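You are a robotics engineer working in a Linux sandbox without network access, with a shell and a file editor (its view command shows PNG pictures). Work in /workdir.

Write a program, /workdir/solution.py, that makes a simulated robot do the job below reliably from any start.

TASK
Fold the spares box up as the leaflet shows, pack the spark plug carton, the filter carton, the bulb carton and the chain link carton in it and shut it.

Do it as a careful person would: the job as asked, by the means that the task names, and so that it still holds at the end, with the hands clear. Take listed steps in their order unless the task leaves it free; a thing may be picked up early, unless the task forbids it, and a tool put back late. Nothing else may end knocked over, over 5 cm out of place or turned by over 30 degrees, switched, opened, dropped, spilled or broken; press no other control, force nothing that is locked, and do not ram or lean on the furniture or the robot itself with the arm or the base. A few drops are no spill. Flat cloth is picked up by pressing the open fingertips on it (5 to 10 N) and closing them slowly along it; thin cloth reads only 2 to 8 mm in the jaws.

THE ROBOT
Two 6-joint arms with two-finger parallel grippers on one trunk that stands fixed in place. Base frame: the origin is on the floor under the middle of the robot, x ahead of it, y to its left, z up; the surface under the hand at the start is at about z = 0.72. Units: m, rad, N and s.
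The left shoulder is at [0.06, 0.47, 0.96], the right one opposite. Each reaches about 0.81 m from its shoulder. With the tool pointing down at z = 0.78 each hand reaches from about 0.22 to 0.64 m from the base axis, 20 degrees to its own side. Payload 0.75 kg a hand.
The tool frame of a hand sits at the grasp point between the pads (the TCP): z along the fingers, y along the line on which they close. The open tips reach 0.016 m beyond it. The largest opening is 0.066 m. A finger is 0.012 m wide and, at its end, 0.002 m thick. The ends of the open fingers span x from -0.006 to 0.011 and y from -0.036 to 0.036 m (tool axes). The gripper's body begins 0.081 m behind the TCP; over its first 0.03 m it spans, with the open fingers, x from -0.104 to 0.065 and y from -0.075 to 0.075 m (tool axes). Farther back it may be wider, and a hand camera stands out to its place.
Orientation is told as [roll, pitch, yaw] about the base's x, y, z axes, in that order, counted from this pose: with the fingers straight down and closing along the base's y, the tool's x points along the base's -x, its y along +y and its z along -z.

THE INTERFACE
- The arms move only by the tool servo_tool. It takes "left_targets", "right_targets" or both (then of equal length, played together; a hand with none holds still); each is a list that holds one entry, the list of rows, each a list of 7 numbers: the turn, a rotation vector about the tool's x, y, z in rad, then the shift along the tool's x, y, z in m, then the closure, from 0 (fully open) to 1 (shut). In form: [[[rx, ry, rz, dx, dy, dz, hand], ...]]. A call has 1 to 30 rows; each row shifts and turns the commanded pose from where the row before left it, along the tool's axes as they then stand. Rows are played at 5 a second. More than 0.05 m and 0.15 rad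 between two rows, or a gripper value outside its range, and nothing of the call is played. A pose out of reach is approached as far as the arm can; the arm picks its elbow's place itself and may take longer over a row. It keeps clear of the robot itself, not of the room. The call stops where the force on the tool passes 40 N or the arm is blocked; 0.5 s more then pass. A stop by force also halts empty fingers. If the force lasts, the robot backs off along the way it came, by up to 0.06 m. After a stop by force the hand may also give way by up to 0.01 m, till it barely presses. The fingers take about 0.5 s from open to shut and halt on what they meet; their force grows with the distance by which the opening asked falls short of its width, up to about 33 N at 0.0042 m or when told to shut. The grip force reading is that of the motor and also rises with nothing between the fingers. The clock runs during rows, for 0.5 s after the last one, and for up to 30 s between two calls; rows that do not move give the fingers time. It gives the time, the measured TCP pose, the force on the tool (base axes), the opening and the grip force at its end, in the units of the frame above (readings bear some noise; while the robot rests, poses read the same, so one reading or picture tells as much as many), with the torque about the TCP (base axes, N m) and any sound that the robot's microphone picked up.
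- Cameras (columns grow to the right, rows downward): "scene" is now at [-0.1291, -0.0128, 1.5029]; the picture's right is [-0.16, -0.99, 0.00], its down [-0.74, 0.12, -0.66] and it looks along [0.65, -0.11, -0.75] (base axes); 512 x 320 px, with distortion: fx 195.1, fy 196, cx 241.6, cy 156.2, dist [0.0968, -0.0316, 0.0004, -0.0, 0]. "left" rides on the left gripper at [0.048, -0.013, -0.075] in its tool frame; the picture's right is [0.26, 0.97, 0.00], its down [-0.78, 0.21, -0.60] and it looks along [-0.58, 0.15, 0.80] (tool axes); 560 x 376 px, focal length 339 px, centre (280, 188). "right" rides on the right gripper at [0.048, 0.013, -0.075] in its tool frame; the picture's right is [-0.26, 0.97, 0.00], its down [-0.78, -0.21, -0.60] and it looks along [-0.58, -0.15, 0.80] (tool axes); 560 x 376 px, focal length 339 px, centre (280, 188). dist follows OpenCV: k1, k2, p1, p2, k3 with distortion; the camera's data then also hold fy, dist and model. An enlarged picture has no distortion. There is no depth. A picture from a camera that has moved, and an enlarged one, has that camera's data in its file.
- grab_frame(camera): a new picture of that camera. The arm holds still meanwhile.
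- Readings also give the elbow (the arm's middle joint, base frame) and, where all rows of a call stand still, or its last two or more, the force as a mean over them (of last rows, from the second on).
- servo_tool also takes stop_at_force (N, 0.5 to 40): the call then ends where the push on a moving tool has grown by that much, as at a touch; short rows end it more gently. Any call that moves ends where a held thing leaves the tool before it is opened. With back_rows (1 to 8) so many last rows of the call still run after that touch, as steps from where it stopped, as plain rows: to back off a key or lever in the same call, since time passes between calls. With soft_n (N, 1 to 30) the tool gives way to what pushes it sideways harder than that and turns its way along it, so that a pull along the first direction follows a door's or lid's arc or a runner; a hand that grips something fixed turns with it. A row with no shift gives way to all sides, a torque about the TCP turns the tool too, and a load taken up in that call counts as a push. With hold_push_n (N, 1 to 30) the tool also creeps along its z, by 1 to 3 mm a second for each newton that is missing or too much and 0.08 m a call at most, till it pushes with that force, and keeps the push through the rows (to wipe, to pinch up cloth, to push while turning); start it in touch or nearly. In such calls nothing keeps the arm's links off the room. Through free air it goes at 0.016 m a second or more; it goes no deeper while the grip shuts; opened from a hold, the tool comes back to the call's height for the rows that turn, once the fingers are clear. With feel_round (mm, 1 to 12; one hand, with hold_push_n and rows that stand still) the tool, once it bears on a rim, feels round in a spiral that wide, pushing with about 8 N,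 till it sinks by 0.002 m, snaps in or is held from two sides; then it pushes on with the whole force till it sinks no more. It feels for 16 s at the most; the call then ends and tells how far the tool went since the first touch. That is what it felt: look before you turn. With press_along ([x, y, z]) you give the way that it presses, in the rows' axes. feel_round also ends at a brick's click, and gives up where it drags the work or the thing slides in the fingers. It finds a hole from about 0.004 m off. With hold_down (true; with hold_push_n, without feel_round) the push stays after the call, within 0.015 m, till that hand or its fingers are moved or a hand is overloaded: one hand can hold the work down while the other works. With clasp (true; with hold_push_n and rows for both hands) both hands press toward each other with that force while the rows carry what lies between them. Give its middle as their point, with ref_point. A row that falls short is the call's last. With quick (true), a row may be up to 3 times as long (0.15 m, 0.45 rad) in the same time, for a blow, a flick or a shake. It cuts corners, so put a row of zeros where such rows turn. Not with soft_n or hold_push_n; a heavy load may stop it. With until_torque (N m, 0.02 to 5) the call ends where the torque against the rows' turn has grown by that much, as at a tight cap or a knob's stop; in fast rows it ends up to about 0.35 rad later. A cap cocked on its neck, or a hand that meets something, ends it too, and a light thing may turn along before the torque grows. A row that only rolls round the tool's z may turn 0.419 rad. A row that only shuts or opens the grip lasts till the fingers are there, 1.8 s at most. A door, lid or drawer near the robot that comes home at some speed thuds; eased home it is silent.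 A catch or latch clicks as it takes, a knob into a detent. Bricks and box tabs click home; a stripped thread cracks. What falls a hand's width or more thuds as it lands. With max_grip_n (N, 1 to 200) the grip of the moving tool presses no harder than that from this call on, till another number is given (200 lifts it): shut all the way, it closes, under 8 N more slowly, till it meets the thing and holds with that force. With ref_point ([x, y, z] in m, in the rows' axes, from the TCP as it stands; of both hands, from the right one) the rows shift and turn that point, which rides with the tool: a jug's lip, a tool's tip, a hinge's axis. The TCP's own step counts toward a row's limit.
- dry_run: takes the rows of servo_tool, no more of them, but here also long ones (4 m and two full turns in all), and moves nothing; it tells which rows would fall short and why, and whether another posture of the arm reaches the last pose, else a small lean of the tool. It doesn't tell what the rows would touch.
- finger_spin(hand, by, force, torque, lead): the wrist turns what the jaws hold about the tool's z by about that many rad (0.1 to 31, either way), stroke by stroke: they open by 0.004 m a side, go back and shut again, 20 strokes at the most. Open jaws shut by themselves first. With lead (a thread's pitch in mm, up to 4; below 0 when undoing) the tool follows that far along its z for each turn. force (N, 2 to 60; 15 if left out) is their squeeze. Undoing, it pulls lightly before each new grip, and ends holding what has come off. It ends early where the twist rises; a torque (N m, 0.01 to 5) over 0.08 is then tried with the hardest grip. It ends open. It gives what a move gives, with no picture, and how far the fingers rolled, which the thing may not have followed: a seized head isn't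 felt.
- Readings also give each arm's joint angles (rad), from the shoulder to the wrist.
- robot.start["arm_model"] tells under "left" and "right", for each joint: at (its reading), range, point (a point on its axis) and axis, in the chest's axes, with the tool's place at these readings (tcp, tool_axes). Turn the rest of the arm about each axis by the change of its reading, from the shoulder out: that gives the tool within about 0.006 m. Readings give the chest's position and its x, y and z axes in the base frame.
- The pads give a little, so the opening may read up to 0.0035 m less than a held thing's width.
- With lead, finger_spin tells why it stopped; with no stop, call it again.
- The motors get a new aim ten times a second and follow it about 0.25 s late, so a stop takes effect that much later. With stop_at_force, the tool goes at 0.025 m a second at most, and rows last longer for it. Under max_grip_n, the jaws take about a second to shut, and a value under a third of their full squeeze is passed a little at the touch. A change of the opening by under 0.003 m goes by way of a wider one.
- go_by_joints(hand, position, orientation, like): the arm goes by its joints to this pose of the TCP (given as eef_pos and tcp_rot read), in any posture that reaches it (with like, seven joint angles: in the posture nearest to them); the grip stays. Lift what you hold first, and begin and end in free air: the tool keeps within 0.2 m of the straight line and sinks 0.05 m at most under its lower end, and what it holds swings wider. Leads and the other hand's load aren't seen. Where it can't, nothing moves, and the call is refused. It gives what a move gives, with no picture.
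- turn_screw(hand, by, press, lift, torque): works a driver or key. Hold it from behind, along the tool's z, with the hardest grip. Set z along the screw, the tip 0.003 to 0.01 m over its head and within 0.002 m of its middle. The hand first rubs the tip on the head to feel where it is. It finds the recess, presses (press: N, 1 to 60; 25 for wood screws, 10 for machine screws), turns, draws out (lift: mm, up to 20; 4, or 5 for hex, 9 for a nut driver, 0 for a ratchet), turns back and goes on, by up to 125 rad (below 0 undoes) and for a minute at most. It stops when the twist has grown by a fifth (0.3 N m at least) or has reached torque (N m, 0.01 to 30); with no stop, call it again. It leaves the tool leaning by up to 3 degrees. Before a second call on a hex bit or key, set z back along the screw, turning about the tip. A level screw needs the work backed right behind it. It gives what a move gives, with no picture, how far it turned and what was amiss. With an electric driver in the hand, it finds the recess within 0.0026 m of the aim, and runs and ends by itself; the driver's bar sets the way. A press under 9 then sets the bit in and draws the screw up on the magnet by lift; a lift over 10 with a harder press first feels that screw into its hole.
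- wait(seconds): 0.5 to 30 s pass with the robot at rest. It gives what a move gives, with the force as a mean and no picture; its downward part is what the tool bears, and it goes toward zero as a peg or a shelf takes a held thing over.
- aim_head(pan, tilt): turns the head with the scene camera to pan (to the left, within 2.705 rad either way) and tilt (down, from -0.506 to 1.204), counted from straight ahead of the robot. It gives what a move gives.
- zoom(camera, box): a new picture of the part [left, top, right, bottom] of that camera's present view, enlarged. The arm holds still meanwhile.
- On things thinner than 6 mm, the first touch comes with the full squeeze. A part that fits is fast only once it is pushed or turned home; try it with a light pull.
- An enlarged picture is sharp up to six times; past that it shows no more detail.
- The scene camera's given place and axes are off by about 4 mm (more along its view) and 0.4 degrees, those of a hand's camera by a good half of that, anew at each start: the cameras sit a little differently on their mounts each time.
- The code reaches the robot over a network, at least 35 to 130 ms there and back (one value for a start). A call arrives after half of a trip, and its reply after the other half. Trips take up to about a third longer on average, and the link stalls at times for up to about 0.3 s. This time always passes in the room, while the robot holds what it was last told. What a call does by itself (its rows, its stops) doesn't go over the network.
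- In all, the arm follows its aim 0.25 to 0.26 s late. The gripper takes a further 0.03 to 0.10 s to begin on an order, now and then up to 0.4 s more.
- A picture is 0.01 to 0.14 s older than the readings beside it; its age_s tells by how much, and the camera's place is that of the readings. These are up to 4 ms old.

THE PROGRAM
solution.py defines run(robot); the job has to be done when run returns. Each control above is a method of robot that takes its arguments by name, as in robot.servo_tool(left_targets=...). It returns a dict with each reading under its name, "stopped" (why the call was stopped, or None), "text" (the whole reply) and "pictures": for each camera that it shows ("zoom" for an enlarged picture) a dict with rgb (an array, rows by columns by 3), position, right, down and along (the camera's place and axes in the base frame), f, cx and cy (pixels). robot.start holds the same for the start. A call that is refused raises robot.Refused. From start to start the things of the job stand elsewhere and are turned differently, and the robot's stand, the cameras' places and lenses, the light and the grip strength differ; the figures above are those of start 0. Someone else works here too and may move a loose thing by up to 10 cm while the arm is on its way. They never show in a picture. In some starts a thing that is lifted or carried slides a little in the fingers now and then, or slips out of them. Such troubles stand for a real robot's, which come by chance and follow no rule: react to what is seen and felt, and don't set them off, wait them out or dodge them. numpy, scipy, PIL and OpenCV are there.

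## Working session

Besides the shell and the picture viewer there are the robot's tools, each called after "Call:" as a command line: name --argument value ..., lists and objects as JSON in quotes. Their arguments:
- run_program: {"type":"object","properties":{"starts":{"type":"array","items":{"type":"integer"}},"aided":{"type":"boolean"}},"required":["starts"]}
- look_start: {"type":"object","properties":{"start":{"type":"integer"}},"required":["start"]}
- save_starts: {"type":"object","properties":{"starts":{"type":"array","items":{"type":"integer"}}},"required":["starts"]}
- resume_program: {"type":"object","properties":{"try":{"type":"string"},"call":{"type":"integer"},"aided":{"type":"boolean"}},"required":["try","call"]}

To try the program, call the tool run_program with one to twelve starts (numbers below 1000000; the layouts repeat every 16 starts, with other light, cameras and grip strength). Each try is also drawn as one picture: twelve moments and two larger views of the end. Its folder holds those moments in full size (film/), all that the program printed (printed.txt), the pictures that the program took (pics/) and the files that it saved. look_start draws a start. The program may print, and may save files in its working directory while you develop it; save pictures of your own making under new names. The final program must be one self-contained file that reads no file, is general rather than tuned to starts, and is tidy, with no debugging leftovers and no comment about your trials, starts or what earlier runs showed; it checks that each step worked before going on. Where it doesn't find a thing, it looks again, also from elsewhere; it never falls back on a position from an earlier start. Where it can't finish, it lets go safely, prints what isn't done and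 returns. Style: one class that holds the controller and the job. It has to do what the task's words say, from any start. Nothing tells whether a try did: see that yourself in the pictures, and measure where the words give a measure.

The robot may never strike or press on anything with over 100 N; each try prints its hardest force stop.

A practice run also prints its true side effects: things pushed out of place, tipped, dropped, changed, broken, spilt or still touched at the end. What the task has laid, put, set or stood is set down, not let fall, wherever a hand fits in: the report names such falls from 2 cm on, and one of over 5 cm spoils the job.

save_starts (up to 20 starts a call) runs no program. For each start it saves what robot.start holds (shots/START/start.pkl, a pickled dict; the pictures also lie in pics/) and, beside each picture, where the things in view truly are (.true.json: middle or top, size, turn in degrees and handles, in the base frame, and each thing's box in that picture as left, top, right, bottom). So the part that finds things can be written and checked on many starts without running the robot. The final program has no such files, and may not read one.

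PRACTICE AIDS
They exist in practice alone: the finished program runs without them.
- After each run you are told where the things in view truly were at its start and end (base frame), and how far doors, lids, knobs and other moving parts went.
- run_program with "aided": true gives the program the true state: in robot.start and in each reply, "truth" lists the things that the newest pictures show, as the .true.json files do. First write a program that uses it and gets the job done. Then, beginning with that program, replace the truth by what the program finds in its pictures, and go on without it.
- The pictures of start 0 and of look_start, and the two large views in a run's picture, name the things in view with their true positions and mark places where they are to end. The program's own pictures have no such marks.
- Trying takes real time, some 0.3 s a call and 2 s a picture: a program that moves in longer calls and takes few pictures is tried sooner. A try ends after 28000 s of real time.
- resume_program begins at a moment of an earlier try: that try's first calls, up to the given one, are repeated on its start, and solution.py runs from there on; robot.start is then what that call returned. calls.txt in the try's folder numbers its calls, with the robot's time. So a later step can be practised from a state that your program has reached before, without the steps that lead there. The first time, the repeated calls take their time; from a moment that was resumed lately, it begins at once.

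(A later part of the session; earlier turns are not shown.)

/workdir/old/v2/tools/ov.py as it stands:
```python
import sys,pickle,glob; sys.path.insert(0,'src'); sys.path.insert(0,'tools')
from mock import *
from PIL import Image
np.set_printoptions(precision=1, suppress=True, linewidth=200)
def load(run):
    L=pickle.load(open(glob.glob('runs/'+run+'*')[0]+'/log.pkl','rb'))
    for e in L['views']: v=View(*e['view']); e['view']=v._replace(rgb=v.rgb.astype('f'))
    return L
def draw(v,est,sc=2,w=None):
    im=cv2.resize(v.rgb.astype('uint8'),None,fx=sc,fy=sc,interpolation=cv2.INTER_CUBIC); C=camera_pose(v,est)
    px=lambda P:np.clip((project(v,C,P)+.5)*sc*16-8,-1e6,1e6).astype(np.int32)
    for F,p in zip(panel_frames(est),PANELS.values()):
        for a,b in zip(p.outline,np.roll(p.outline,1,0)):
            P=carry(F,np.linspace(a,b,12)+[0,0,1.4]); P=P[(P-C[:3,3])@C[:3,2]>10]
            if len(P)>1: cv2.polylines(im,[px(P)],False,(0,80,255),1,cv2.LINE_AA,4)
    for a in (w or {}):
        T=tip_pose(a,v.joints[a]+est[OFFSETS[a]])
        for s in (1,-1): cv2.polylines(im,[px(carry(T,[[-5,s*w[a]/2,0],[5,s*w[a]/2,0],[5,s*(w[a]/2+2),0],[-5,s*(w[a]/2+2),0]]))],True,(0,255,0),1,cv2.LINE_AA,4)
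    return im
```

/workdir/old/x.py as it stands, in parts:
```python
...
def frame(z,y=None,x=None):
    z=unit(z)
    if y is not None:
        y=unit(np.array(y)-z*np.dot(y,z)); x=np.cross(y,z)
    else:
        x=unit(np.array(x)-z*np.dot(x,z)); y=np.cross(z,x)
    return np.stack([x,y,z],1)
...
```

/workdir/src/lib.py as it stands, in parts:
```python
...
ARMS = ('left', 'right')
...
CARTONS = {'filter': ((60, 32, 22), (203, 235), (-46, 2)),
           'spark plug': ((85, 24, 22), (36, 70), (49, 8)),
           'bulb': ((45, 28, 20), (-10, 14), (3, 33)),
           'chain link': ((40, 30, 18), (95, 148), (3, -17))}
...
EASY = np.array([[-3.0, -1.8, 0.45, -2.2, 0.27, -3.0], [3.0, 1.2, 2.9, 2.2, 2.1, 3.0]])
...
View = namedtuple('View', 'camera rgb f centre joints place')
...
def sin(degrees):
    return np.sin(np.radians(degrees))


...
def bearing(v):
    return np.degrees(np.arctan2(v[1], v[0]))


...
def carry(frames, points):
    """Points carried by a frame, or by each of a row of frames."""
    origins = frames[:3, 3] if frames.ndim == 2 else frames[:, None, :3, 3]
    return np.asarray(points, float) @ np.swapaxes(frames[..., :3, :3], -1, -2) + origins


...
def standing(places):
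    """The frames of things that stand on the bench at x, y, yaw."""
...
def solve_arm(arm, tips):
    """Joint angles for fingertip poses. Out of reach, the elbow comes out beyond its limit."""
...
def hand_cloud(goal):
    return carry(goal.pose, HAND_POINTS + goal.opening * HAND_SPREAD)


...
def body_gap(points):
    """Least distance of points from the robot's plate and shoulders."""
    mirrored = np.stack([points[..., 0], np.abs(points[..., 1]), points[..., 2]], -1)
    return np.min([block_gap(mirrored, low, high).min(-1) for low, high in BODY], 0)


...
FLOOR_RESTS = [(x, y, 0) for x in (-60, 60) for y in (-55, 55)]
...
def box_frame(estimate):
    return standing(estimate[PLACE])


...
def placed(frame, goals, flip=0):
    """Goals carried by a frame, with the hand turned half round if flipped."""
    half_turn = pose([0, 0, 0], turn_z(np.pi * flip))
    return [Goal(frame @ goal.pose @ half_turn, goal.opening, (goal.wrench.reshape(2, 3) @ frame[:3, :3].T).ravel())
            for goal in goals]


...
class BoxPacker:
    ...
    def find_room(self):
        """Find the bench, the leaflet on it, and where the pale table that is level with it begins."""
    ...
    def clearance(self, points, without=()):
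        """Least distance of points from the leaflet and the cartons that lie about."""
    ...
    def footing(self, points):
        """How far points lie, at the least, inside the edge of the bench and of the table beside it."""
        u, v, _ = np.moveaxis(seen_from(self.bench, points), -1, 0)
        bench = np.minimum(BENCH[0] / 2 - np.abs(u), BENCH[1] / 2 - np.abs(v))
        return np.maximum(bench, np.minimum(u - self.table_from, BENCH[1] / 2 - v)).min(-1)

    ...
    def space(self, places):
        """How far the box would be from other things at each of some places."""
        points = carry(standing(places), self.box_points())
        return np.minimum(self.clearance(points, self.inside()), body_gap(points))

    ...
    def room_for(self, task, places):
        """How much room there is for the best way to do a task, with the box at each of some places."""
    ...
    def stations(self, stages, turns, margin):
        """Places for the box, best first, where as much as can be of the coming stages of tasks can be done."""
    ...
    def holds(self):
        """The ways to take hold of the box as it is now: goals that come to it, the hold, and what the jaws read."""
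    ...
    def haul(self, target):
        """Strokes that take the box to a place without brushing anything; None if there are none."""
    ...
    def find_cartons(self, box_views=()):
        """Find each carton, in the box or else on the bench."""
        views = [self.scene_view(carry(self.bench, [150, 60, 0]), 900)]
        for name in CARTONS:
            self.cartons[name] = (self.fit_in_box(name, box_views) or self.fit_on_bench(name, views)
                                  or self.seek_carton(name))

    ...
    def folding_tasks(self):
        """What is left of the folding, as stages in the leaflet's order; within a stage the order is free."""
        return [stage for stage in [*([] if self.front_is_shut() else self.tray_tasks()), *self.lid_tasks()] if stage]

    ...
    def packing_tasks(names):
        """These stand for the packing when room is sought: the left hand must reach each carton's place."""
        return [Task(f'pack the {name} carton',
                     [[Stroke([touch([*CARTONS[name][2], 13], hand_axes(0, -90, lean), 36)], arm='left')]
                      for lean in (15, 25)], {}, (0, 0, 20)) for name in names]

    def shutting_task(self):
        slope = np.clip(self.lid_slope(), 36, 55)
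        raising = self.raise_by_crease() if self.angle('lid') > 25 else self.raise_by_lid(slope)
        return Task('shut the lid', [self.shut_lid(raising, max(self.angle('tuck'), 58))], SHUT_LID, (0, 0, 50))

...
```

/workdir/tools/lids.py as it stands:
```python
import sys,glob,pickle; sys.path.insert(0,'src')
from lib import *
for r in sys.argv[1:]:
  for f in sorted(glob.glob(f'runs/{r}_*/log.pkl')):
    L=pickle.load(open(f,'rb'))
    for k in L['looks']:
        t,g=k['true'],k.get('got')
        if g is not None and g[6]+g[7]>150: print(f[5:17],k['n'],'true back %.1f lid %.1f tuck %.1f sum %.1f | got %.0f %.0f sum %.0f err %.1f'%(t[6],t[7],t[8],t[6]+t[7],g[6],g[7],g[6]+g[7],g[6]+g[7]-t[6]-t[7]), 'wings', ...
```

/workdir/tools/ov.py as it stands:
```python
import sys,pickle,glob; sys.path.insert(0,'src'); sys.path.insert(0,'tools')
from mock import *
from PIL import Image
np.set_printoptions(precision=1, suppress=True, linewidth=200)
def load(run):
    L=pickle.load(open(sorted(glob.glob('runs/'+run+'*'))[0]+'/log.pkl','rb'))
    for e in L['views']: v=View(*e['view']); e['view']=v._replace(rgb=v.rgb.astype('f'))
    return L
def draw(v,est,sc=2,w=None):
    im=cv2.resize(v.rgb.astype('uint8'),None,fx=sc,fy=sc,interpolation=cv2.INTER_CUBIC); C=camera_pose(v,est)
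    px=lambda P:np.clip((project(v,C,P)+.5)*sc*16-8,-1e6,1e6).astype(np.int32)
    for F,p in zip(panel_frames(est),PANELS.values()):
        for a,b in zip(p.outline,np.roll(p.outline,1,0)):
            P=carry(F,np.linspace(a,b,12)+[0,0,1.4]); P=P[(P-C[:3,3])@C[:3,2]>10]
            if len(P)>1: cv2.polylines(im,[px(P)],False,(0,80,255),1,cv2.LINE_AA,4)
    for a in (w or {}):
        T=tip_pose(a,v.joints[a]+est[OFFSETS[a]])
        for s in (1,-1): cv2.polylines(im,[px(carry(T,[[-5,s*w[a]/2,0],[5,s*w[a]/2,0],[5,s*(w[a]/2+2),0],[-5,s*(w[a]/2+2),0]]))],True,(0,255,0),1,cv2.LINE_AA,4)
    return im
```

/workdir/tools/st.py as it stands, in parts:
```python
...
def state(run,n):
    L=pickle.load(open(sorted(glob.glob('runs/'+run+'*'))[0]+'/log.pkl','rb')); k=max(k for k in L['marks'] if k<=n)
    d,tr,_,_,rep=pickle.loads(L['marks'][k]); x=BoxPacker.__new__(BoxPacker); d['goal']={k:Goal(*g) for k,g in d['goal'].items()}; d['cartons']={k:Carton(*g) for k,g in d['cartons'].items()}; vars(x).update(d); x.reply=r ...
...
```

Call:
run_program --starts '[108,109,110,111,113,117,118,119]' --aided true

```text
start 108: the program ran to its end; ended at 1281 s after 414 calls; force stops 0; side effects: none; picture: runs/066_start108/film.png
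truly, at the start (base frame, m): spares box middle [0.289, -0.202, 0.721], turned 122.0 degrees; spark plug carton middle [0.615, 0.136, 0.731], turned 79.0 degrees; spares box inside top [0.287, -0.203, 0.723], turned 122.0 degrees; filter carton middle [0.384, 0.013, 0.731], turned -62.0 degrees; bulb carton middle [0.453, 0.095, 0.73], turned 11.0 degrees; chain link carton middle [0.545, 0.085, 0.729], turned 80.0 degrees; spares box front wall middle [0.37, -0.151, 0.721], turned to -0.0 degrees (shut 90.0, open 0.0); spares box wall top middle [0.393, -0.137, 0.721], turned to -0.0 degrees (shut 90.0, open 0.0); spares box right front ear middle [0.313, -0.057, 0.721], turned to -0.0 degrees (shut 90.0, open 0.0); spares box inner wall middle [0.416, -0.123, 0.721], turned to -0.0 degrees (shut 90.0, open 0.0); spares box right side middle [0.23, -0.108, 0.721], turned to 0.0 degrees (shut 90.0, open 0.0); spares box left front ear middle [0.43, -0.244, 0.721], turned to -0.0 degrees (shut 90.0, open 0.0); spares box left side middle [0.348, -0.296, 0.721], turned to 0.0 degrees (shut 90.0, open 0.0); spares box back wall middle [0.208, -0.253, 0.721], turned to -0.0 degrees (shut 90.0, open 0.0); spares box left back ear middle [0.267, -0.346, 0.721], turned to 0.0 degrees (shut 90.0, open 0.0); box leaflet middle [0.676, -0.018, 0.853], turned -135.0 degrees
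truly, at the end (base frame, m): spares box middle [0.327, -0.08, 0.721], turned 177.0 degrees; spark plug carton middle [0.277, -0.082, 0.734], turned 89.0 degrees; bulb carton middle [0.323, -0.113, 0.733], turned -93.0 degrees
truly, parts that move: spares box front wall turns from 90 (shut) to 0 (open) degrees: -0 at the start, -0.1 to 92.6 on the way, 89.4 at the end; spares box wall top turns from 90 (shut) to 0 (open) degrees: -0 at the start, -0.4 to 96.8 on the way, 88.5 at the end; spares box right front ear turns from 90 (shut) to 0 (open) degrees: -0 at the start, -1.8 to 146.3 on the way, 89.6 at the end; spares box inner wall turns from 90 (shut) to 0 (open) degrees: -0 at the start, -0.5 to 110.4 on the way, 91.6 at the end; spares box right side turns from 90 (shut) to 0 (open) degrees: 0 at the start, 0 to 137.4 on the way, 89.1 at the end; spares box left front ear turns from 90 (shut) to 0 (open) degrees: -0 at the start, -1.6 to 143.9 on the way, 89.6 at the end; spares box left side turns from 90 (shut) to 0 (open) degrees: 0 at the start, 0 to 137.3 on the way, 89.2 at the end; spares box back wall turns from 90 (shut) to 0 (open) degrees: -0 at the start, -1.2 to 90.5 on the way, 87.1 at the end
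35 t80 cal True [-1.4 -3.8 -0.8]
268 t901 folded, clicks 2
The box is folded, packed and shut.

start 109: the program ran to its end; ended at 1191 s after 394 calls; force stops 0; side effects: none; picture: runs/066_start109/film.png
truly, at the start (base frame, m): spares box middle [0.377, -0.202, 0.721], turned 115.0 degrees; spark plug carton middle [0.456, 0.07, 0.731], turned -25.0 degrees; spares box inside top [0.376, -0.203, 0.723], turned 115.0 degrees; filter carton middle [0.499, 0.175, 0.731], turned 35.0 degrees; bulb carton middle [0.337, 0.035, 0.73], turned -119.0 degrees; chain link carton middle [0.592, 0.186, 0.729], turned 144.0 degrees; spares box left side middle [0.424, -0.303, 0.721], turned to 0.0 degrees (shut 90.0, open 0.0); spares box left front ear middle [0.512, -0.261, 0.721], turned to -0.0 degrees (shut 90.0, open 0.0); spares box front wall middle [0.464, -0.162, 0.721], turned to -0.0 degrees (shut 90.0, open 0.0); spares box wall top middle [0.489, -0.15, 0.721], turned to -0.0 degrees (shut 90.0, open 0.0); spares box left back ear middle [0.338, -0.343, 0.721], turned to 0.0 degrees (shut 90.0, open 0.0); spares box back wall middle [0.291, -0.243, 0.721], turned to -0.0 degrees (shut 90.0, open 0.0); spares box inner wall middle [0.513, -0.139, 0.721], turned to -0.0 degrees (shut 90.0, open 0.0); spares box right side middle [0.33, -0.102, 0.721], turned to 0.0 degrees (shut 90.0, open 0.0); spares box right front ear middle [0.419, -0.061, 0.721], turned to -0.0 degrees (shut 90.0, open 0.0); spares box right back ear middle [0.244, -0.143, 0.721], turned to 0.0 degrees (shut 90.0, open 0.0)
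truly, at the end (base frame, m): spares box middle [0.365, -0.075, 0.721], turned 179.0 degrees; chain link carton middle [0.359, -0.051, 0.732], turned 89.0 degrees
truly, parts that move: spares box left side turns from 90 (shut) to 0 (open) degrees: 0 at the start, 0 to 136.4 on the way, 89.2 at the end; spares box left front ear turns from 90 (shut) to 0 (open) degrees: -0 at the start, -1.4 to 149 on the way, 89.6 at the end; spares box front wall turns from 90 (shut) to 0 (open) degrees: -0 at the start, -0 to 92.1 on the way, 89.4 at the end; spares box wall top turns from 90 (shut) to 0 (open) degrees: -0 at the start, -0 to 97.3 on the way, 89.2 at the end; spares box left back ear turns from 90 (shut) to 0 (open) degrees: 0 at the start, -3.5 to 144.1 on the way, 89.4 at the end; spares box back wall turns from 90 (shut) to 0 (open) degrees: -0 at the start, -1.3 to 90.5 on the way, 87.4 at the end; spares box inner wall turns from 90 (shut) to 0 (open) degrees: -0 at the start, -0 to 107.6 on the way, 91 at the end; spares box right side turns from 90 (shut) to 0 (open) degrees: 0 at the start, 0 to 137 on the way, 89.2 at the end
36 t78 cal True [-1.1  0.5 -0.1]
249 t818 folded, clicks 2
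The box is folded, packed and shut.

start 110: the program ran to its end; ended at 1336 s after 414 calls; force stops 0; side effects: none; picture: runs/066_start110/film.png
truly, at the start (base frame, m): spares box middle [0.36, -0.146, 0.721], turned 157.0 degrees; spark plug carton middle [0.498, 0.108, 0.731], turned 107.0 degrees; spares box inside top [0.359, -0.148, 0.723], turned 157.0 degrees; filter carton middle [0.635, 0.28, 0.731], turned -87.0 degrees; bulb carton middle [0.584, 0.138, 0.73], turned 163.0 degrees; chain link carton middle [0.641, 0.173, 0.729], turned 169.0 degrees; spares box right front ear middle [0.296, -0.013, 0.721], turned to -0.0 degrees (shut 90.0, open 0.0); spares box right side middle [0.258, -0.103, 0.721], turned to 0.0 degrees (shut 90.0, open 0.0); spares box front wall middle [0.397, -0.058, 0.721], turned to -0.0 degrees (shut 90.0, open 0.0); spares box wall top middle [0.407, -0.032, 0.721], turned to -0.0 degrees (shut 90.0, open 0.0); spares box inner wall middle [0.418, -0.007, 0.721], turned to 0.0 degrees (shut 90.0, open 0.0); spares box right back ear middle [0.221, -0.191, 0.721], turned to 0.0 degrees (shut 90.0, open 0.0); spares box back wall middle [0.323, -0.234, 0.721], turned to -0.0 degrees (shut 90.0, open 0.0); spares box left front ear middle [0.499, -0.099, 0.721], turned to -0.0 degrees (shut 90.0, open 0.0); spares box left side middle [0.462, -0.189, 0.721], turned to 0.0 degrees (shut 90.0, open 0.0); spares box right lid wing middle [0.194, -0.282, 0.721], turned to 0.0 degrees (shut 90.0, open 0.0)
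truly, at the end (base frame, m): spares box middle [0.35, -0.029, 0.721], turned -172.0 degrees; filter carton middle [0.389, -0.024, 0.734], turned -87.0 degrees; spares box wall top middle [0.34, 0.039, 0.77], turned to 89.8 degrees (shut 90.0, open 0.0)
truly, parts that move: spares box right front ear turns from 90 (shut) to 0 (open) degrees: -0 at the start, -1.2 to 144.5 on the way, 89.6 at the end; spares box right side turns from 90 (shut) to 0 (open) degrees: 0 at the start, 0 to 136.5 on the way, 89.4 at the end; spares box front wall turns from 90 (shut) to 0 (open) degrees: -0 at the start, -0 to 94.6 on the way, 89.4 at the end; spares box wall top turns from 90 (shut) to 0 (open) degrees: -0 at the start, -0.2 to 94.2 on the way, 89.8 at the end; spares box inner wall turns from 90 (shut) to 0 (open) degrees: 0 at the start, -0.4 to 110.1 on the way, 89.9 at the end; spares box right back ear turns from 90 (shut) to 0 (open) degrees: 0 at the start, -3.9 to 145.5 on the way, 89.4 at the end; spares box back wall turns from 90 (shut) to 0 (open) degrees: -0 at the start, -1.2 to 90.5 on the way, 87.4 at the end; spares box left front ear turns from 90 (shut) to 0 (open) degrees: -0 at the start, -2.5 to 138.3 on the way, 89.6 at the end
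39 t97 cal True [ 5.2 -2.   0.5]
244 t816 fold in a wing [] [ 523. -200.  112.] moved [-1.  3.  2.] inn100 w+95 w-95 | q605 [-2.  1. -0.] inn-10 lid8 w+-29
283 t972 folded, clicks 2
The box is folded, packed and shut.

start 111: the program ran to its end; ended at 1263 s after 399 calls; force stops 0; side effects: none; picture: runs/066_start111/film.png
truly, at the start (base frame, m): spares box middle [0.487, -0.185, 0.721], turned 144.0 degrees; spark plug carton middle [0.494, 0.062, 0.731], turned -153.0 degrees; spares box inside top [0.486, -0.187, 0.723], turned 144.0 degrees; filter carton middle [0.562, 0.143, 0.731], turned 45.0 degrees; bulb carton middle [0.716, 0.28, 0.73], turned 124.0 degrees; chain link carton middle [0.64, 0.278, 0.729], turned 122.0 degrees; spares box right back ear middle [0.342, -0.197, 0.721], turned to 0.0 degrees (shut 90.0, open 0.0); spares box right side middle [0.398, -0.12, 0.721], turned to 0.0 degrees (shut 90.0, open 0.0); spares box right lid wing middle [0.294, -0.278, 0.721], turned to 0.0 degrees (shut 90.0, open 0.0); spares box back wall middle [0.43, -0.262, 0.721], turned to -0.0 degrees (shut 90.0, open 0.0); spares box right front ear middle [0.456, -0.041, 0.721], turned to -0.0 degrees (shut 90.0, open 0.0); spares box lid middle [0.377, -0.335, 0.721], turned to -0.0 degrees (shut 90.0, open 0.0); spares box front wall middle [0.544, -0.108, 0.721], turned to -0.0 degrees (shut 90.0, open 0.0); spares box wall top middle [0.56, -0.086, 0.721], turned to -0.0 degrees (shut 90.0, open 0.0); spares box lid flap middle [0.326, -0.405, 0.721], turned to 0.0 degrees (shut 90.0, open 0.0); spares box left back ear middle [0.52, -0.327, 0.721], turned to 0.0 degrees (shut 90.0, open 0.0)
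truly, at the end (base frame, m): spares box middle [0.364, -0.04, 0.721], turned -175.0 degrees; bulb carton middle [0.362, -0.075, 0.733], turned 95.0 degrees; spares box wall top middle [0.358, 0.028, 0.77], turned to 89.2 degrees (shut 90.0, open 0.0)
truly, parts that move: spares box right back ear turns from 90 (shut) to 0 (open) degrees: 0 at the start, -4 to 138.3 on the way, 89.4 at the end; spares box right side turns from 90 (shut) to 0 (open) degrees: 0 at the start, 0 to 136.8 on the way, 89.4 at the end; spares box right lid wing turns from 90 (shut) to 0 (open) degrees: 0 at the start, 0 to 165.8 on the way, 94.8 at the end; spares box back wall turns from 90 (shut) to 0 (open) degrees: -0 at the start, -1.2 to 90.5 on the way, 87.4 at the end; spares box right front ear turns from 90 (shut) to 0 (open) degrees: -0 at the start, -1.4 to 149 on the way, 89.6 at the end; spares box lid turns from 90 (shut) to 0 (open) degrees: -0 at the start, -1.7 to 92.9 on the way, 92.9 at the end; spares box front wall turns from 90 (shut) to 0 (open) degrees: -0 at the start, -0 to 94.9 on the way, 89.5 at the end; spares box wall top turns from 90 (shut) to 0 (open) degrees: -0 at the start, -0 to 89.8 on the way, 89.2 at the end
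34 t75 cal True [-0.1 -0.2 -0.7]
267 t901 folded, clicks 2
The box is folded, packed and shut.

start 113: the program ran to its end; ended at 1275 s after 414 calls; force stops 1, the hardest at 40 N; side effects: none; picture: runs/066_start113/film.png
truly, at the start (base frame, m): spares box middle [0.324, -0.259, 0.721], turned 108.0 degrees; spark plug carton middle [0.342, -0.025, 0.731], turned 132.0 degrees; spares box inside top [0.322, -0.259, 0.723], turned 108.0 degrees; filter carton middle [0.444, 0.063, 0.731], turned 170.0 degrees; bulb carton middle [0.539, 0.118, 0.73], turned -125.0 degrees; chain link carton middle [0.615, 0.246, 0.729], turned -96.0 degrees; spares box right front ear middle [0.384, -0.124, 0.721], turned to -0.0 degrees (shut 90.0, open 0.0); spares box front wall middle [0.415, -0.23, 0.721], turned to -0.0 degrees (shut 90.0, open 0.0); spares box wall top middle [0.442, -0.222, 0.721], turned to -0.0 degrees (shut 90.0, open 0.0); spares box right side middle [0.291, -0.153, 0.721], turned to 0.0 degrees (shut 90.0, open 0.0); spares box inner wall middle [0.467, -0.214, 0.721], turned to 0.0 degrees (shut 90.0, open 0.0); spares box left front ear middle [0.45, -0.335, 0.721], turned to -0.0 degrees (shut 90.0, open 0.0); spares box back wall middle [0.233, -0.288, 0.721], turned to -0.0 degrees (shut 90.0, open 0.0); spares box left side middle [0.357, -0.364, 0.721], turned to 0.0 degrees (shut 90.0, open 0.0); spares box left back ear middle [0.267, -0.393, 0.721], turned to 0.0 degrees (shut 90.0, open 0.0); box leaflet middle [0.695, 0.03, 0.853], turned -131.0 degrees
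truly, at the end (base frame, m): spares box middle [0.343, -0.059, 0.721], turned -178.0 degrees; bulb carton middle [0.34, -0.093, 0.733], turned -178.0 degrees
truly, parts that move: spares box right front ear turns from 90 (shut) to 0 (open) degrees: -0 at the start, -1.5 to 142.5 on the way, 89.6 at the end; spares box front wall turns from 90 (shut) to 0 (open) degrees: -0 at the start, -0 to 92.8 on the way, 89.5 at the end; spares box wall top turns from 90 (shut) to 0 (open) degrees: -0 at the start, -0 to 94.1 on the way, 90.1 at the end; spares box right side turns from 90 (shut) to 0 (open) degrees: 0 at the start, 0 to 137.1 on the way, 89.3 at the end; spares box inner wall turns from 90 (shut) to 0 (open) degrees: 0 at the start, 0 to 109.7 on the way, 90.4 at the end; spares box left front ear turns from 90 (shut) to 0 (open) degrees: -0 at the start, -1.9 to 147.4 on the way, 89.6 at the end; spares box back wall turns from 90 (shut) to 0 (open) degrees: -0 at the start, -1.3 to 90.5 on the way, 87.4 at the end; spares box left side turns from 90 (shut) to 0 (open) degrees: 0 at the start, 0 to 137.4 on the way, 89.3 at the end
35 t79 cal True [ 6.2  0.2 -0. ]
105 t298 FAILED fold in an ear []
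252 t850 folded, clicks 2
The box is folded, packed and shut.

start 117: the program ran to its end; ended at 1214 s after 398 calls; force stops 0; side effects: none; picture: runs/066_start117/film.png
truly, at the start (base frame, m): spares box middle [0.322, -0.216, 0.721], turned 113.0 degrees; spark plug carton middle [0.456, -0.023, 0.731], turned 132.0 degrees; spares box inside top [0.32, -0.216, 0.723], turned 113.0 degrees; filter carton middle [0.522, 0.071, 0.731], turned -119.0 degrees; bulb carton middle [0.657, 0.146, 0.73], turned -105.0 degrees; chain link carton middle [0.553, -0.005, 0.729], turned -45.0 degrees; spares box left front ear middle [0.454, -0.279, 0.721], turned to -0.0 degrees (shut 90.0, open 0.0); spares box left side middle [0.365, -0.317, 0.721], turned to -0.0 degrees (shut 90.0, open 0.0); spares box front wall middle [0.41, -0.178, 0.721], turned to -0.0 degrees (shut 90.0, open 0.0); spares box wall top middle [0.435, -0.167, 0.721], turned to -0.0 degrees (shut 90.0, open 0.0); spares box inner wall middle [0.46, -0.157, 0.721], turned to -0.0 degrees (shut 90.0, open 0.0); spares box left back ear middle [0.277, -0.354, 0.721], turned to 0.0 degrees (shut 90.0, open 0.0); spares box back wall middle [0.233, -0.253, 0.721], turned to -0.0 degrees (shut 90.0, open 0.0); spares box right front ear middle [0.368, -0.076, 0.721], turned to -0.0 degrees (shut 90.0, open 0.0); spares box right side middle [0.278, -0.114, 0.721], turned to -0.0 degrees (shut 90.0, open 0.0)
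truly, at the end (base frame, m): spares box middle [0.399, -0.053, 0.721], turned -173.0 degrees; bulb carton middle [0.398, -0.087, 0.733], turned -175.0 degrees
truly, parts that move: spares box left front ear turns from 90 (shut) to 0 (open) degrees: -0 at the start, -1.2 to 145.7 on the way, 89.6 at the end; spares box left side turns from 90 (shut) to 0 (open) degrees: -0 at the start, -0 to 135.4 on the way, 89.3 at the end; spares box front wall turns from 90 (shut) to 0 (open) degrees: -0 at the start, -0.2 to 93.4 on the way, 89.4 at the end; spares box wall top turns from 90 (shut) to 0 (open) degrees: -0 at the start, -0 to 96.6 on the way, 88.6 at the end; spares box inner wall turns from 90 (shut) to 0 (open) degrees: -0 at the start, -0 to 109.9 on the way, 91.8 at the end; spares box left back ear turns from 90 (shut) to 0 (open) degrees: 0 at the start, -3.5 to 143.8 on the way, 89.4 at the end; spares box back wall turns from 90 (shut) to 0 (open) degrees: -0 at the start, -1.3 to 90.5 on the way, 87.4 at the end; spares box right front ear turns from 90 (shut) to 0 (open) degrees: -0 at the start, -1.7 to 142.4 on the way, 89.6 at the end
38 t83 cal True [-4.1  3.4 -0.2]
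251 t832 folded, clicks 2
The box is folded, packed and shut.

start 118: the program ran to its end; ended at 89 s after 39 calls; force stops 0; side effects: none; picture: runs/066_start118/film.png
truly, at the start (base frame, m): spares box middle [0.265, -0.197, 0.721], turned 127.0 degrees; spark plug carton middle [0.312, 0.063, 0.731], turned -61.0 degrees; spares box inside top [0.264, -0.198, 0.723], turned 127.0 degrees; filter carton middle [0.419, 0.124, 0.731], turned 42.0 degrees; bulb carton middle [0.505, 0.262, 0.73], turned -142.0 degrees; chain link carton middle [0.425, 0.223, 0.729], turned -63.0 degrees; spares box front wall middle [0.342, -0.14, 0.721], turned to -0.0 degrees (shut 90.0, open 0.0); spares box wall top middle [0.364, -0.124, 0.721], turned to -0.0 degrees (shut 90.0, open 0.0); spares box inner wall middle [0.386, -0.108, 0.721], turned to 0.0 degrees (shut 90.0, open 0.0); spares box right front ear middle [0.278, -0.051, 0.721], turned to -0.0 degrees (shut 90.0, open 0.0); spares box left front ear middle [0.41, -0.228, 0.721], turned to -0.0 degrees (shut 90.0, open 0.0); spares box right side middle [0.199, -0.109, 0.721], turned to 0.0 degrees (shut 90.0, open 0.0); spares box left side middle [0.332, -0.286, 0.721], turned to 0.0 degrees (shut 90.0, open 0.0); box leaflet middle [0.613, 0.09, 0.853], turned -138.0 degrees; spares box back wall middle [0.189, -0.255, 0.721], turned to -0.0 degrees (shut 90.0, open 0.0); spares box left back ear middle [0.255, -0.343, 0.721], turned to 0.0 degrees (shut 90.0, open 0.0)
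truly, at the end (base frame, m): spares box middle [0.265, -0.197, 0.721], turned 127.0 degrees; spark plug carton middle [0.312, 0.063, 0.731], turned -61.0 degrees; spares box inside top [0.264, -0.198, 0.723], turned 127.0 degrees; filter carton middle [0.419, 0.124, 0.731], turned 42.0 degrees; bulb carton middle [0.505, 0.262, 0.73], turned -142.0 degrees; chain link carton middle [0.425, 0.223, 0.729], turned -63.0 degrees; spares box left lid wing middle [0.174, -0.391, 0.721], turned to 0.0 degrees (shut 90.0, open 0.0); spares box left back ear middle [0.255, -0.343, 0.721], turned to 0.0 degrees (shut 90.0, open 0.0); spares box left side middle [0.332, -0.286, 0.721], turned to 0.0 degrees (shut 90.0, open 0.0)
truly, parts that move: spares box front wall turns from 90 (shut) to 0 (open) degrees: -0 at the start, -0 to -0 on the way, -0 at the end; spares box wall top turns from 90 (shut) to 0 (open) degrees: -0 at the start, -0 to -0 on the way, -0 at the end; spares box inner wall turns from 90 (shut) to 0 (open) degrees: 0 at the start, 0 to 0 on the way, 0 at the end; spares box right front ear turns from 90 (shut) to 0 (open) degrees: -0 at the start, -0 to -0 on the way, -0 at the end; spares box left front ear turns from 90 (shut) to 0 (open) degrees: -0 at the start, -0 to -0 on the way, -0 at the end; spares box right side turns from 90 (shut) to 0 (open) degrees: 0 at the start, 0 to 0 on the way, 0 at the end; spares box left side turns from 90 (shut) to 0 (open) degrees: 0 at the start, 0 to 0 on the way, 0 at the end; spares box back wall turns from 90 (shut) to 0 (open) degrees: -0 at the start, -0 to -0 on the way, -0 at the end
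37 t84 cal True [-2.  -0.5 -0.2]
Not done: folding the box, packing the cartons, shutting the box (there is no room to raise a side).

start 119: the program ran to its end; ended at 1242 s after 409 calls; force stops 0; side effects: none; picture: runs/066_start119/film.png
truly, at the start (base frame, m): spares box middle [0.363, -0.183, 0.721], turned 166.0 degrees; spark plug carton middle [0.53, 0.109, 0.731], turned -149.0 degrees; spares box inside top [0.363, -0.184, 0.723], turned 166.0 degrees; filter carton middle [0.582, 0.08, 0.731], turned 47.0 degrees; bulb carton middle [0.396, 0.074, 0.73], turned 158.0 degrees; chain link carton middle [0.566, 0.208, 0.729], turned 38.0 degrees; spares box front wall middle [0.385, -0.09, 0.721], turned to -0.0 degrees (shut 90.0, open 0.0); spares box left side middle [0.47, -0.209, 0.721], turned to 0.0 degrees (shut 90.0, open 0.0); spares box back wall middle [0.34, -0.276, 0.721], turned to -0.0 degrees (shut 90.0, open 0.0); spares box wall top middle [0.392, -0.063, 0.721], turned to -0.0 degrees (shut 90.0, open 0.0); spares box right side middle [0.255, -0.157, 0.721], turned to 0.0 degrees (shut 90.0, open 0.0); spares box left front ear middle [0.493, -0.114, 0.721], turned to -0.0 degrees (shut 90.0, open 0.0); spares box left back ear middle [0.448, -0.301, 0.721], turned to 0.0 degrees (shut 90.0, open 0.0); spares box inner wall middle [0.398, -0.037, 0.721], turned to 0.0 degrees (shut 90.0, open 0.0); spares box right front ear middle [0.278, -0.062, 0.721], turned to -0.0 degrees (shut 90.0, open 0.0); spares box right back ear middle [0.233, -0.249, 0.721], turned to 0.0 degrees (shut 90.0, open 0.0)
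truly, at the end (base frame, m): spares box middle [0.357, -0.052, 0.721], turned -172.0 degrees; chain link carton middle [0.349, -0.037, 0.732], turned -82.0 degrees
truly, parts that move: spares box front wall turns from 90 (shut) to 0 (open) degrees: -0 at the start, -0 to 93.3 on the way, 89.4 at the end; spares box left side turns from 90 (shut) to 0 (open) degrees: 0 at the start, 0 to 137 on the way, 89.2 at the end; spares box back wall turns from 90 (shut) to 0 (open) degrees: -0 at the start, -1.4 to 90.5 on the way, 87.4 at the end; spares box wall top turns from 90 (shut) to 0 (open) degrees: -0 at the start, -0 to 97.6 on the way, 89.7 at the end; spares box right side turns from 90 (shut) to 0 (open) degrees: 0 at the start, 0 to 137.1 on the way, 89.2 at the end; spares box left front ear turns from 90 (shut) to 0 (open) degrees: -0 at the start, -1.6 to 143.4 on the way, 89.6 at the end; spares box left back ear turns from 90 (shut) to 0 (open) degrees: 0 at the start, -3.8 to 137.2 on the way, 89.4 at the end; spares box inner wall turns from 90 (shut) to 0 (open) degrees: 0 at the start, 0 to 110.4 on the way, 90.6 at the end
37 t80 cal True [ 0.8 -4.1 -0.2]
280 t907 folded, clicks 2
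The box is folded, packed and shut.
```

```bash
cd /workdir && python tools/lids.py 066 | cut -c1-95; cat tools/st.py; cat > tmp/a.py <<'EOF'
import sys; sys.path.insert(0,'tools'); sys.path.insert(0,'src')
from st import *
import pickle
for run in ('066_start118','064_start86','063_start70','062_start54','060_start38'):
    L=pickle.load(open(f'runs/{run}/log.pkl','rb')); print(run,list(L['marks'])[:3],len(L['views']),L['est'][:3])
    if L['marks']:
        x=state(run,min(L['marks'])); print('  bench',x.bench[:2,3],bearing(x.bench[:,0]),'leaflet',x.leaflet[:2,3],bearing(x.leaflet[:,0]),x.table_from)
EOF
python tmp/a.py; ls runs/066_start118/pics | grep png | tr '\n' ' '; cat runs/066_start118/log.txt
```

```text
066_start108 398 true back 87.1 lid 89.8 tuck 89.2 sum 176.9 | got 87 90 sum 177 err 0.1 wings 
066_start108 410 true back nan lid 92.7 tuck 85.9 sum nan | got 87 92 sum 179 err nan wings [94
066_start109 377 true back 88.0 lid 91.8 tuck 88.0 sum 179.8 | got 89 90 sum 179 err -0.8 wings
066_start109 390 true back 87.4 lid 92.5 tuck 86.0 sum 179.9 | got 89 90 sum 179 err -0.9 wings
066_start110 397 true back 90.3 lid 91.8 tuck 88.4 sum 182.1 | got 89 92 sum 181 err -1.1 wings
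066_start110 410 true back 87.4 lid 92.7 tuck 86.3 sum 180.1 | got 88 91 sum 179 err -1.1 wings
066_start111 382 true back 90.0 lid 92.2 tuck nan sum 182.2 | got 89 92 sum 181 err -1.2 wings 
066_start111 395 true back 87.4 lid 92.9 tuck 85.3 sum 180.3 | got 89 90 sum 179 err -1.3 wings
066_start113 397 true back 88.0 lid 92.7 tuck 87.1 sum 180.7 | got 89 90 sum 179 err -1.7 wings
066_start113 410 true back 87.4 lid 93.1 tuck 85.1 sum 180.5 | got 89 90 sum 179 err -1.5 wings
066_start117 381 true back 87.3 lid 92.1 tuck 87.4 sum 179.4 | got 88 91 sum 179 err -0.4 wings
066_start117 394 true back 87.4 lid 93.0 tuck 85.5 sum 180.4 | got 88 91 sum 179 err -1.4 wings
066_start119 392 true back 88.3 lid 91.8 tuck 88.0 sum 180.1 | got 89 90 sum 179 err -1.1 wings
066_start119 405 true back 87.4 lid 92.6 tuck 85.8 sum 180.0 | got 89 90 sum 179 err -1.0 wings
import sys; sys.path.insert(0,'tools')
from ov import *
def state(run,n):
    L=pickle.load(open(sorted(glob.glob('runs/'+run+'*'))[0]+'/log.pkl','rb')); k=max(k for k in L['marks'] if k<=n)
    d,tr,_,_,rep=pickle.loads(L['marks'][k]); x=BoxPacker.__new__(BoxPacker); d['goal']={k:Goal(*g) for k,g in d['goal'].items()}; d['cartons']={k:Carton(*g) for k,g in d['cartons'].items()}; vars(x).update(d); x.reply=rep; return x,tr
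if __name__=='__main__':
  x,tr=state('061_start46',426); c=x.cartons['chain link']; print(c.frame[:3,3],bearing(c.frame[:,0]),seen_from(x.leaflet,c.frame[:3,3]),seen_from(x.bench,c.frame[:3,3]),bearing(x.leaflet[:,0]))
  for cw in (0,1):
    for pitch in (-45,-32,-15,0,15,32,45):
        row=[]
        for roll in (-33,-22,-11,0,11,22,33):
            T=c.frame@pose([0,0,0],about([0,0,1],90*cw))@pose([0,0,8],about([1,0,0],roll)@hand_axes(90,0,pitch)); w=c.size[1-cw]
            G=[Goal(shifted(0,0,72)@T,w+10),Goal(T,w+10)]; r=x.finger_room('left','chain link',G); f=r.argmax(); G=placed(np.eye(4),G,f)
            q=solve_arm('left',np.array([g.pose for g in G])); j=100*np.minimum(q-EASY[0],EASY[1]-q).min(0)
            row.append('%4.0f(j%d %3.0f l%3.0f)'%(r.max(),j.argmin(),j.min(),x.clearance(np.vstack([hand_cloud(g) for g in G]),CARTONS)))
        print(cw,'%3d'%pitch,*row)
066_start118 [] 17 [ 263.  -197.5  126.8]
064_start86 [49, 60, 69] 170 [307.6 -96.6 182.5]
000_left.png 000_right.png 000_scene.png 004_scene.png 005_zoom.png 006_zoom.png 007_zoom.png 010_left.png 012_left.png 015_left.png 017_left.png 020_left.png 028_right.png 032_right.png 035_right.png 041_right.png 044_right.png 048_zoom.png 049_zoom.png 050_zoom.png 051_zoom.png 5 t5 blank 0.32 [ 260.5 -204.1  128. ]
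37 t84 cal True [-2.  -0.5 -0.2]Traceback (most recent call last):
  File "/workdir/tmp/a.py", line 7, in <module>
    x=state(run,min(L['marks'])); print('  bench',x.bench[:2,3],bearing(x.bench[:,0]),'leaflet',x.leaflet[:2,3],bearing(x.leaflet[:,0]),x.table_from)
                                                  ^^^^^^^
AttributeError: 'tuple' object has no attribute 'bench'
```

```bash
cd /workdir && cat > tmp/a.py <<'EOF'
import sys; sys.path.insert(0,'tools'); sys.path.insert(0,'src')
from st import *
import pickle
def rebuilt(run):
    L=pickle.load(open(f'runs/{run}/log.pkl','rb')); x,_=state('064_start86',49); x.estimate=L['est'].copy(); x.tries=Counter()
    V=[View(*v['view']) for v in L['views']]; V=[v._replace(rgb=np.float32(v.rgb)) for v in V]
    it=iter(V[-2:]); x.scene_view=lambda *a:next(it); x.find_room(); x.find_cartons(); return x,V
def pr(x): print('  bench',x.bench[:2,3],bearing(x.bench[:,0]),'leaflet',x.leaflet[:2,3],bearing(x.leaflet[:,0]),x.table_from,{k:(c.frame[:2,3],round(bearing(c.frame[:,0]))) for k,c in x.cartons.items()})
if __name__=='__main__':
  for run in ('064_start86','063_start70','062_start54'): pr(state(run,55)[0])
  x,V=rebuilt('066_start118'); pr(x)
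  st=x.folding_tasks()+[x.packing_tasks(CARTONS),[x.shutting_task()]]; here=x.estimate[:3]
  print('here',here,x.space(here[None]),x.footing(carry(standing(here),np.array(FLOOR_RESTS)/2)),x.room_for(st[0][0],here[None]))
  for m in (7,0):
    S=x.stations(st,np.zeros(1),m); print(m,len(S),S[:4])
  for come,hold,w in x.holds():
    for arm in ARMS:
      for flip in (0,1):
        G=placed(box_frame(x.estimate),come+[hold],flip); q=solve_arm(arm,np.array([g.pose for g in G])); c=np.vstack([hand_cloud(g) for g in G])
        print(arm,flip,100*np.minimum(q-EASY[0],EASY[1]-q).min(0),body_gap(c)-26,x.clearance(c))
  print(x.haul(S[0]) is not None)
EOF
python tmp/a.py
```

```text
  bench [358.7 -54. ] 44.50142045454545 leaflet [597.4  78.1] 41.90028409090909 -185.0 {'filter': (array([418. , 124.4]), 40), 'spark plug': (array([309.2,  61.9]), -61), 'bulb': (array([499.9, 260.9]), 40), 'chain link': (array([421. , 221.5]), -56)}
  bench [362.1 -50.6] 44.75994318181818 leaflet [597.5  78.5] 42.09857954545455 -190.0 {'filter': (array([420. , 126.7]), 40), 'spark plug': (array([310.3,  64. ]), -61), 'bulb': (array([502.1, 263.6]), 39), 'chain link': (array([423.5, 224.5]), -63)}
  bench [362.7 -54. ] 44.44460227272727 leaflet [603.   76.5] 41.399147727272734 -190.0 {'filter': (array([422.6, 123.2]), 40), 'spark plug': (array([312.8,  61.7]), -61), 'bulb': (array([505.6, 259.9]), 39), 'chain link': (array([425.4, 220.7]), -59)}
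  bench [360.7 -52.1] 44.51988636363637 leaflet [595.3  74.6] 41.873295454545456 -190.0 {'filter': (array([420.2, 125. ]), 39), 'spark plug': (array([310.4,  62.1]), -60), 'bulb': (array([501.5, 261.1]), 40), 'chain link': (array([424.4, 223.2]), -63)}
here [ 263.  -197.5  126.8] [40.1] 131.37109002099686 [-47.4]
7 35 [[ 524.  -320.   126.8]
 [ 542.  -302.   126.8]
 [ 542.  -320.   126.8]
 [ 560.  -302.   126.8]]
0 51 [[ 506.  -302.   126.8]
 [ 524.  -284.   126.8]
 [ 524.  -302.   126.8]
 [ 542.  -284.   126.8]]
left 0 [178.1 -20.9 -25.4 220.   41.  114. ] 49.36434195538163 76.01437446023772
left 1 [177.5 -20.9 -25.4 220.   41.  172.5] 7.704244427951551 127.80738665124312
right 0 [217.4  67.   85.4 220.   29.8 281.5] 49.36434195538163 76.01437446023772
right 1 [217.1  67.8  83.3 220.   28.6   4.5] 7.704244427951551 127.80738665124312
left 0 [177.7 -20.9 -25.4 220.   41.   15.2] 25.744525183787346 114.9482695946486
left 1 [177.9 -20.9 -25.4 220.   41.1 270.8] 43.1385091388795 115.48308554158962
right 0 [216.6  67.3  84.5 220.   29.3 162.2] 25.744525183787346 114.9482695946486
right 1 [217.9  67.5  84.2 220.   29.1 125. ] 43.1385091388795 115.48308554158962
False
```

```bash
cd /workdir && cat > tmp/b.py <<'EOF'
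import sys; sys.path.insert(0,'tmp')
from a import *
x,V=rebuilt('066_start118')
st=x.folding_tasks()+[x.packing_tasks(CARTONS),[x.shutting_task()]]; here=x.estimate[:3]
S=x.stations(st,np.zeros(1),0); print(S[:,:2].astype(int).tolist())
for target in S[[0,1,2,-1]]:
    share = np.linspace(0, 1, 8)[:, None]
    for bow in (0, 70, 140):
        path = here + share * (target - here) - bow * np.sin(np.pi * share) * x.bench[:3, 0]
        print(target[:2],bow,x.space(path), x.footing(carry(standing(path), np.array(FLOOR_RESTS) / 2)))
EOF
python tmp/b.py; grep -n "move" runs/064_start86/log.txt runs/063_start70/log.txt runs/062_start54/log.txt runs/060_start38/log.txt | cut -c1-150 | awk -F: 'c[$1]++<3'
```

```text
[[506, -302], [524, -284], [524, -302], [542, -284], [560, -266], [578, -248], [524, -320], [542, -302], [560, -284], [578, -266], [542, -320], [560, -302], [578, -284], [542, -338], [560, -320], [578, -302], [560, -338], [578, -320], [488, -302], [596, -248], [560, -356], [578, -338], [596, -266], [596, -284], [578, -356], [506, -320], [596, -302], [578, -374], [596, -320], [524, -338], [596, -338], [542, -356], [596, -356], [614, -230], [614, -248], [614, -266], [596, -374], [560, -374], [614, -284], [614, -302], [596, -392], [578, -392], [614, -320], [614, -338], [596, -410], [614, -356], [614, -374], [614, -392], [614, -410], [596, -428], [614, -428]]
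[ 506. -302.] 0 [ 40.1  24.3   8.4  -7.5 -22.5 -11.8 -15.    7.7] [131.4  96.4  68.8  33.8  44.3  58.5  72.8  87.1]
[ 506. -302.] 70 [40.1 54.6 63.1 60.7 44.8 16.3 15.3  7.7] [131.4  96.4  61.4  26.4  -1.2   3.8  42.4  87.1]
[ 506. -302.] 140 [40.1 63.6 63.6 63.6 63.6 63.6 26.2  7.7] [131.4  96.4  61.4  26.4  -8.6 -36.1  12.1  87.1]
[ 524. -284.] 0 [ 40.1  20.6   1.1 -18.4 -35.3 -17.3 -21.2  -0.4] [131.4  96.4  68.9  40.9  58.8  76.7  94.6 112.5]
[ 524. -284.] 70 [40.1 51.  55.8 49.8 30.3 -0.1 -6.4 -0.4] [131.4  96.4  61.5  27.1  -1.   22.   64.3 112.5]
[ 524. -284.] 140 [40.1 63.6 63.6 63.6 63.6 51.9 21.9 -0.4] [131.4  96.4  61.5  26.5  -8.5 -32.7  33.9 112.5]
[ 524. -302.] 0 [ 40.1  22.4   4.6 -13.2 -28.4  -8.7 -10.4  12.2] [131.4  94.6  65.2  35.5  51.6  67.7  83.8  99.9]
[ 524. -302.] 70 [40.1 52.7 59.2 54.9 37.1  8.5  3.9 12.2] [131.4  94.6  57.8  21.7  -8.4  13.   53.4  99.9]
[ 524. -302.] 140 [40.1 63.6 63.6 63.6 63.6 60.5 32.7 12.2] [131.4  94.6  57.8  21.  -15.8 -41.8  23.1  99.9]
[ 614. -428.] 0 [ 40.1  24.8   9.4  -3.3  18.9  47.8  96.  144.8] [131.4  72.7  21.5  25.1  37.8  50.4  63.1  75.7]
[ 614. -428.] 70 [ 40.1  55.1  63.6  62.3  51.2  61.4  99.2 144.8] [131.4  72.7  14.1 -37.1 -30.5  -4.3  32.7  75.7]
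[ 614. -428.] 140 [ 40.1  63.6  63.6  63.6  63.6  63.9 105.  144.8] [131.4  72.7  14.1 -44.6 -95.8 -59.    2.3  75.7]
runs/064_start86/log.txt:3:49 t112 move [65.5] [ 564. -273.  117.] moved [-14.  29. -10.]  | q656 [-1.  1.  0.] 
runs/064_start86/log.txt:4:60 t137 raise a side [41.3] [ 561. -261.  118.] moved [-2. 11.  1.] s-23 | q700 [-0.  1.  0.] 
runs/064_start86/log.txt:5:69 t153 move [66.0] [ 503. -302.  115.] moved [33. 18. -3.]  | q725 [-1.  1.  1.] 
runs/063_start70/log.txt:3:48 t108 move [66.0] [ 562. -279.  124.] moved [-16.  23.  -3.]  | q627 [-0.  1.  1.] 
runs/063_start70/log.txt:4:59 t130 raise a side [41.4] [ 554. -268.  125.] moved [-8. 10.  0.] s-23 | q608 [-0.  2.  0.] 
runs/063_start70/log.txt:5:68 t149 move [65.9] [ 456. -294.  124.] moved [ 22. -10.  -1.]  | q658 [-0.  1.  1.] 
runs/062_start54/log.txt:3:48 t107 move [66.0] [ 509. -290.  117.] moved [-15.  30. -10.]  | q608 [-0.  1.  1.] 
runs/062_start54/log.txt:4:59 t129 raise a side [41.4] [ 504. -282.  118.] moved [-5.  7.  0.] s-23 | q662 [-1.  0. -0.] 
runs/062_start54/log.txt:5:68 t164 fold up a side [3.3, 1.8] [ 504. -284.  118.] moved [ 1. -2.  0.] s-82 | q680 [ 1. -0.  0.] 
runs/060_start38/log.txt:3:47 t101 move [65.8] [ 488. -294.  127.] moved [-36.  26.   0.]  | q627 [0. 1. 0.] 
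runs/060_start38/log.txt:4:57 t120 raise a side [41.3] [ 485. -295.  129.] moved [-3. -2.  2.] s-23 | q705 [1. 1. 0.] 
runs/060_start38/log.txt:5:66 t138 move [65.5] [ 465. -309.  128.] moved [13. 11. -1.]  | q716 [1. 1. 0.] 
```

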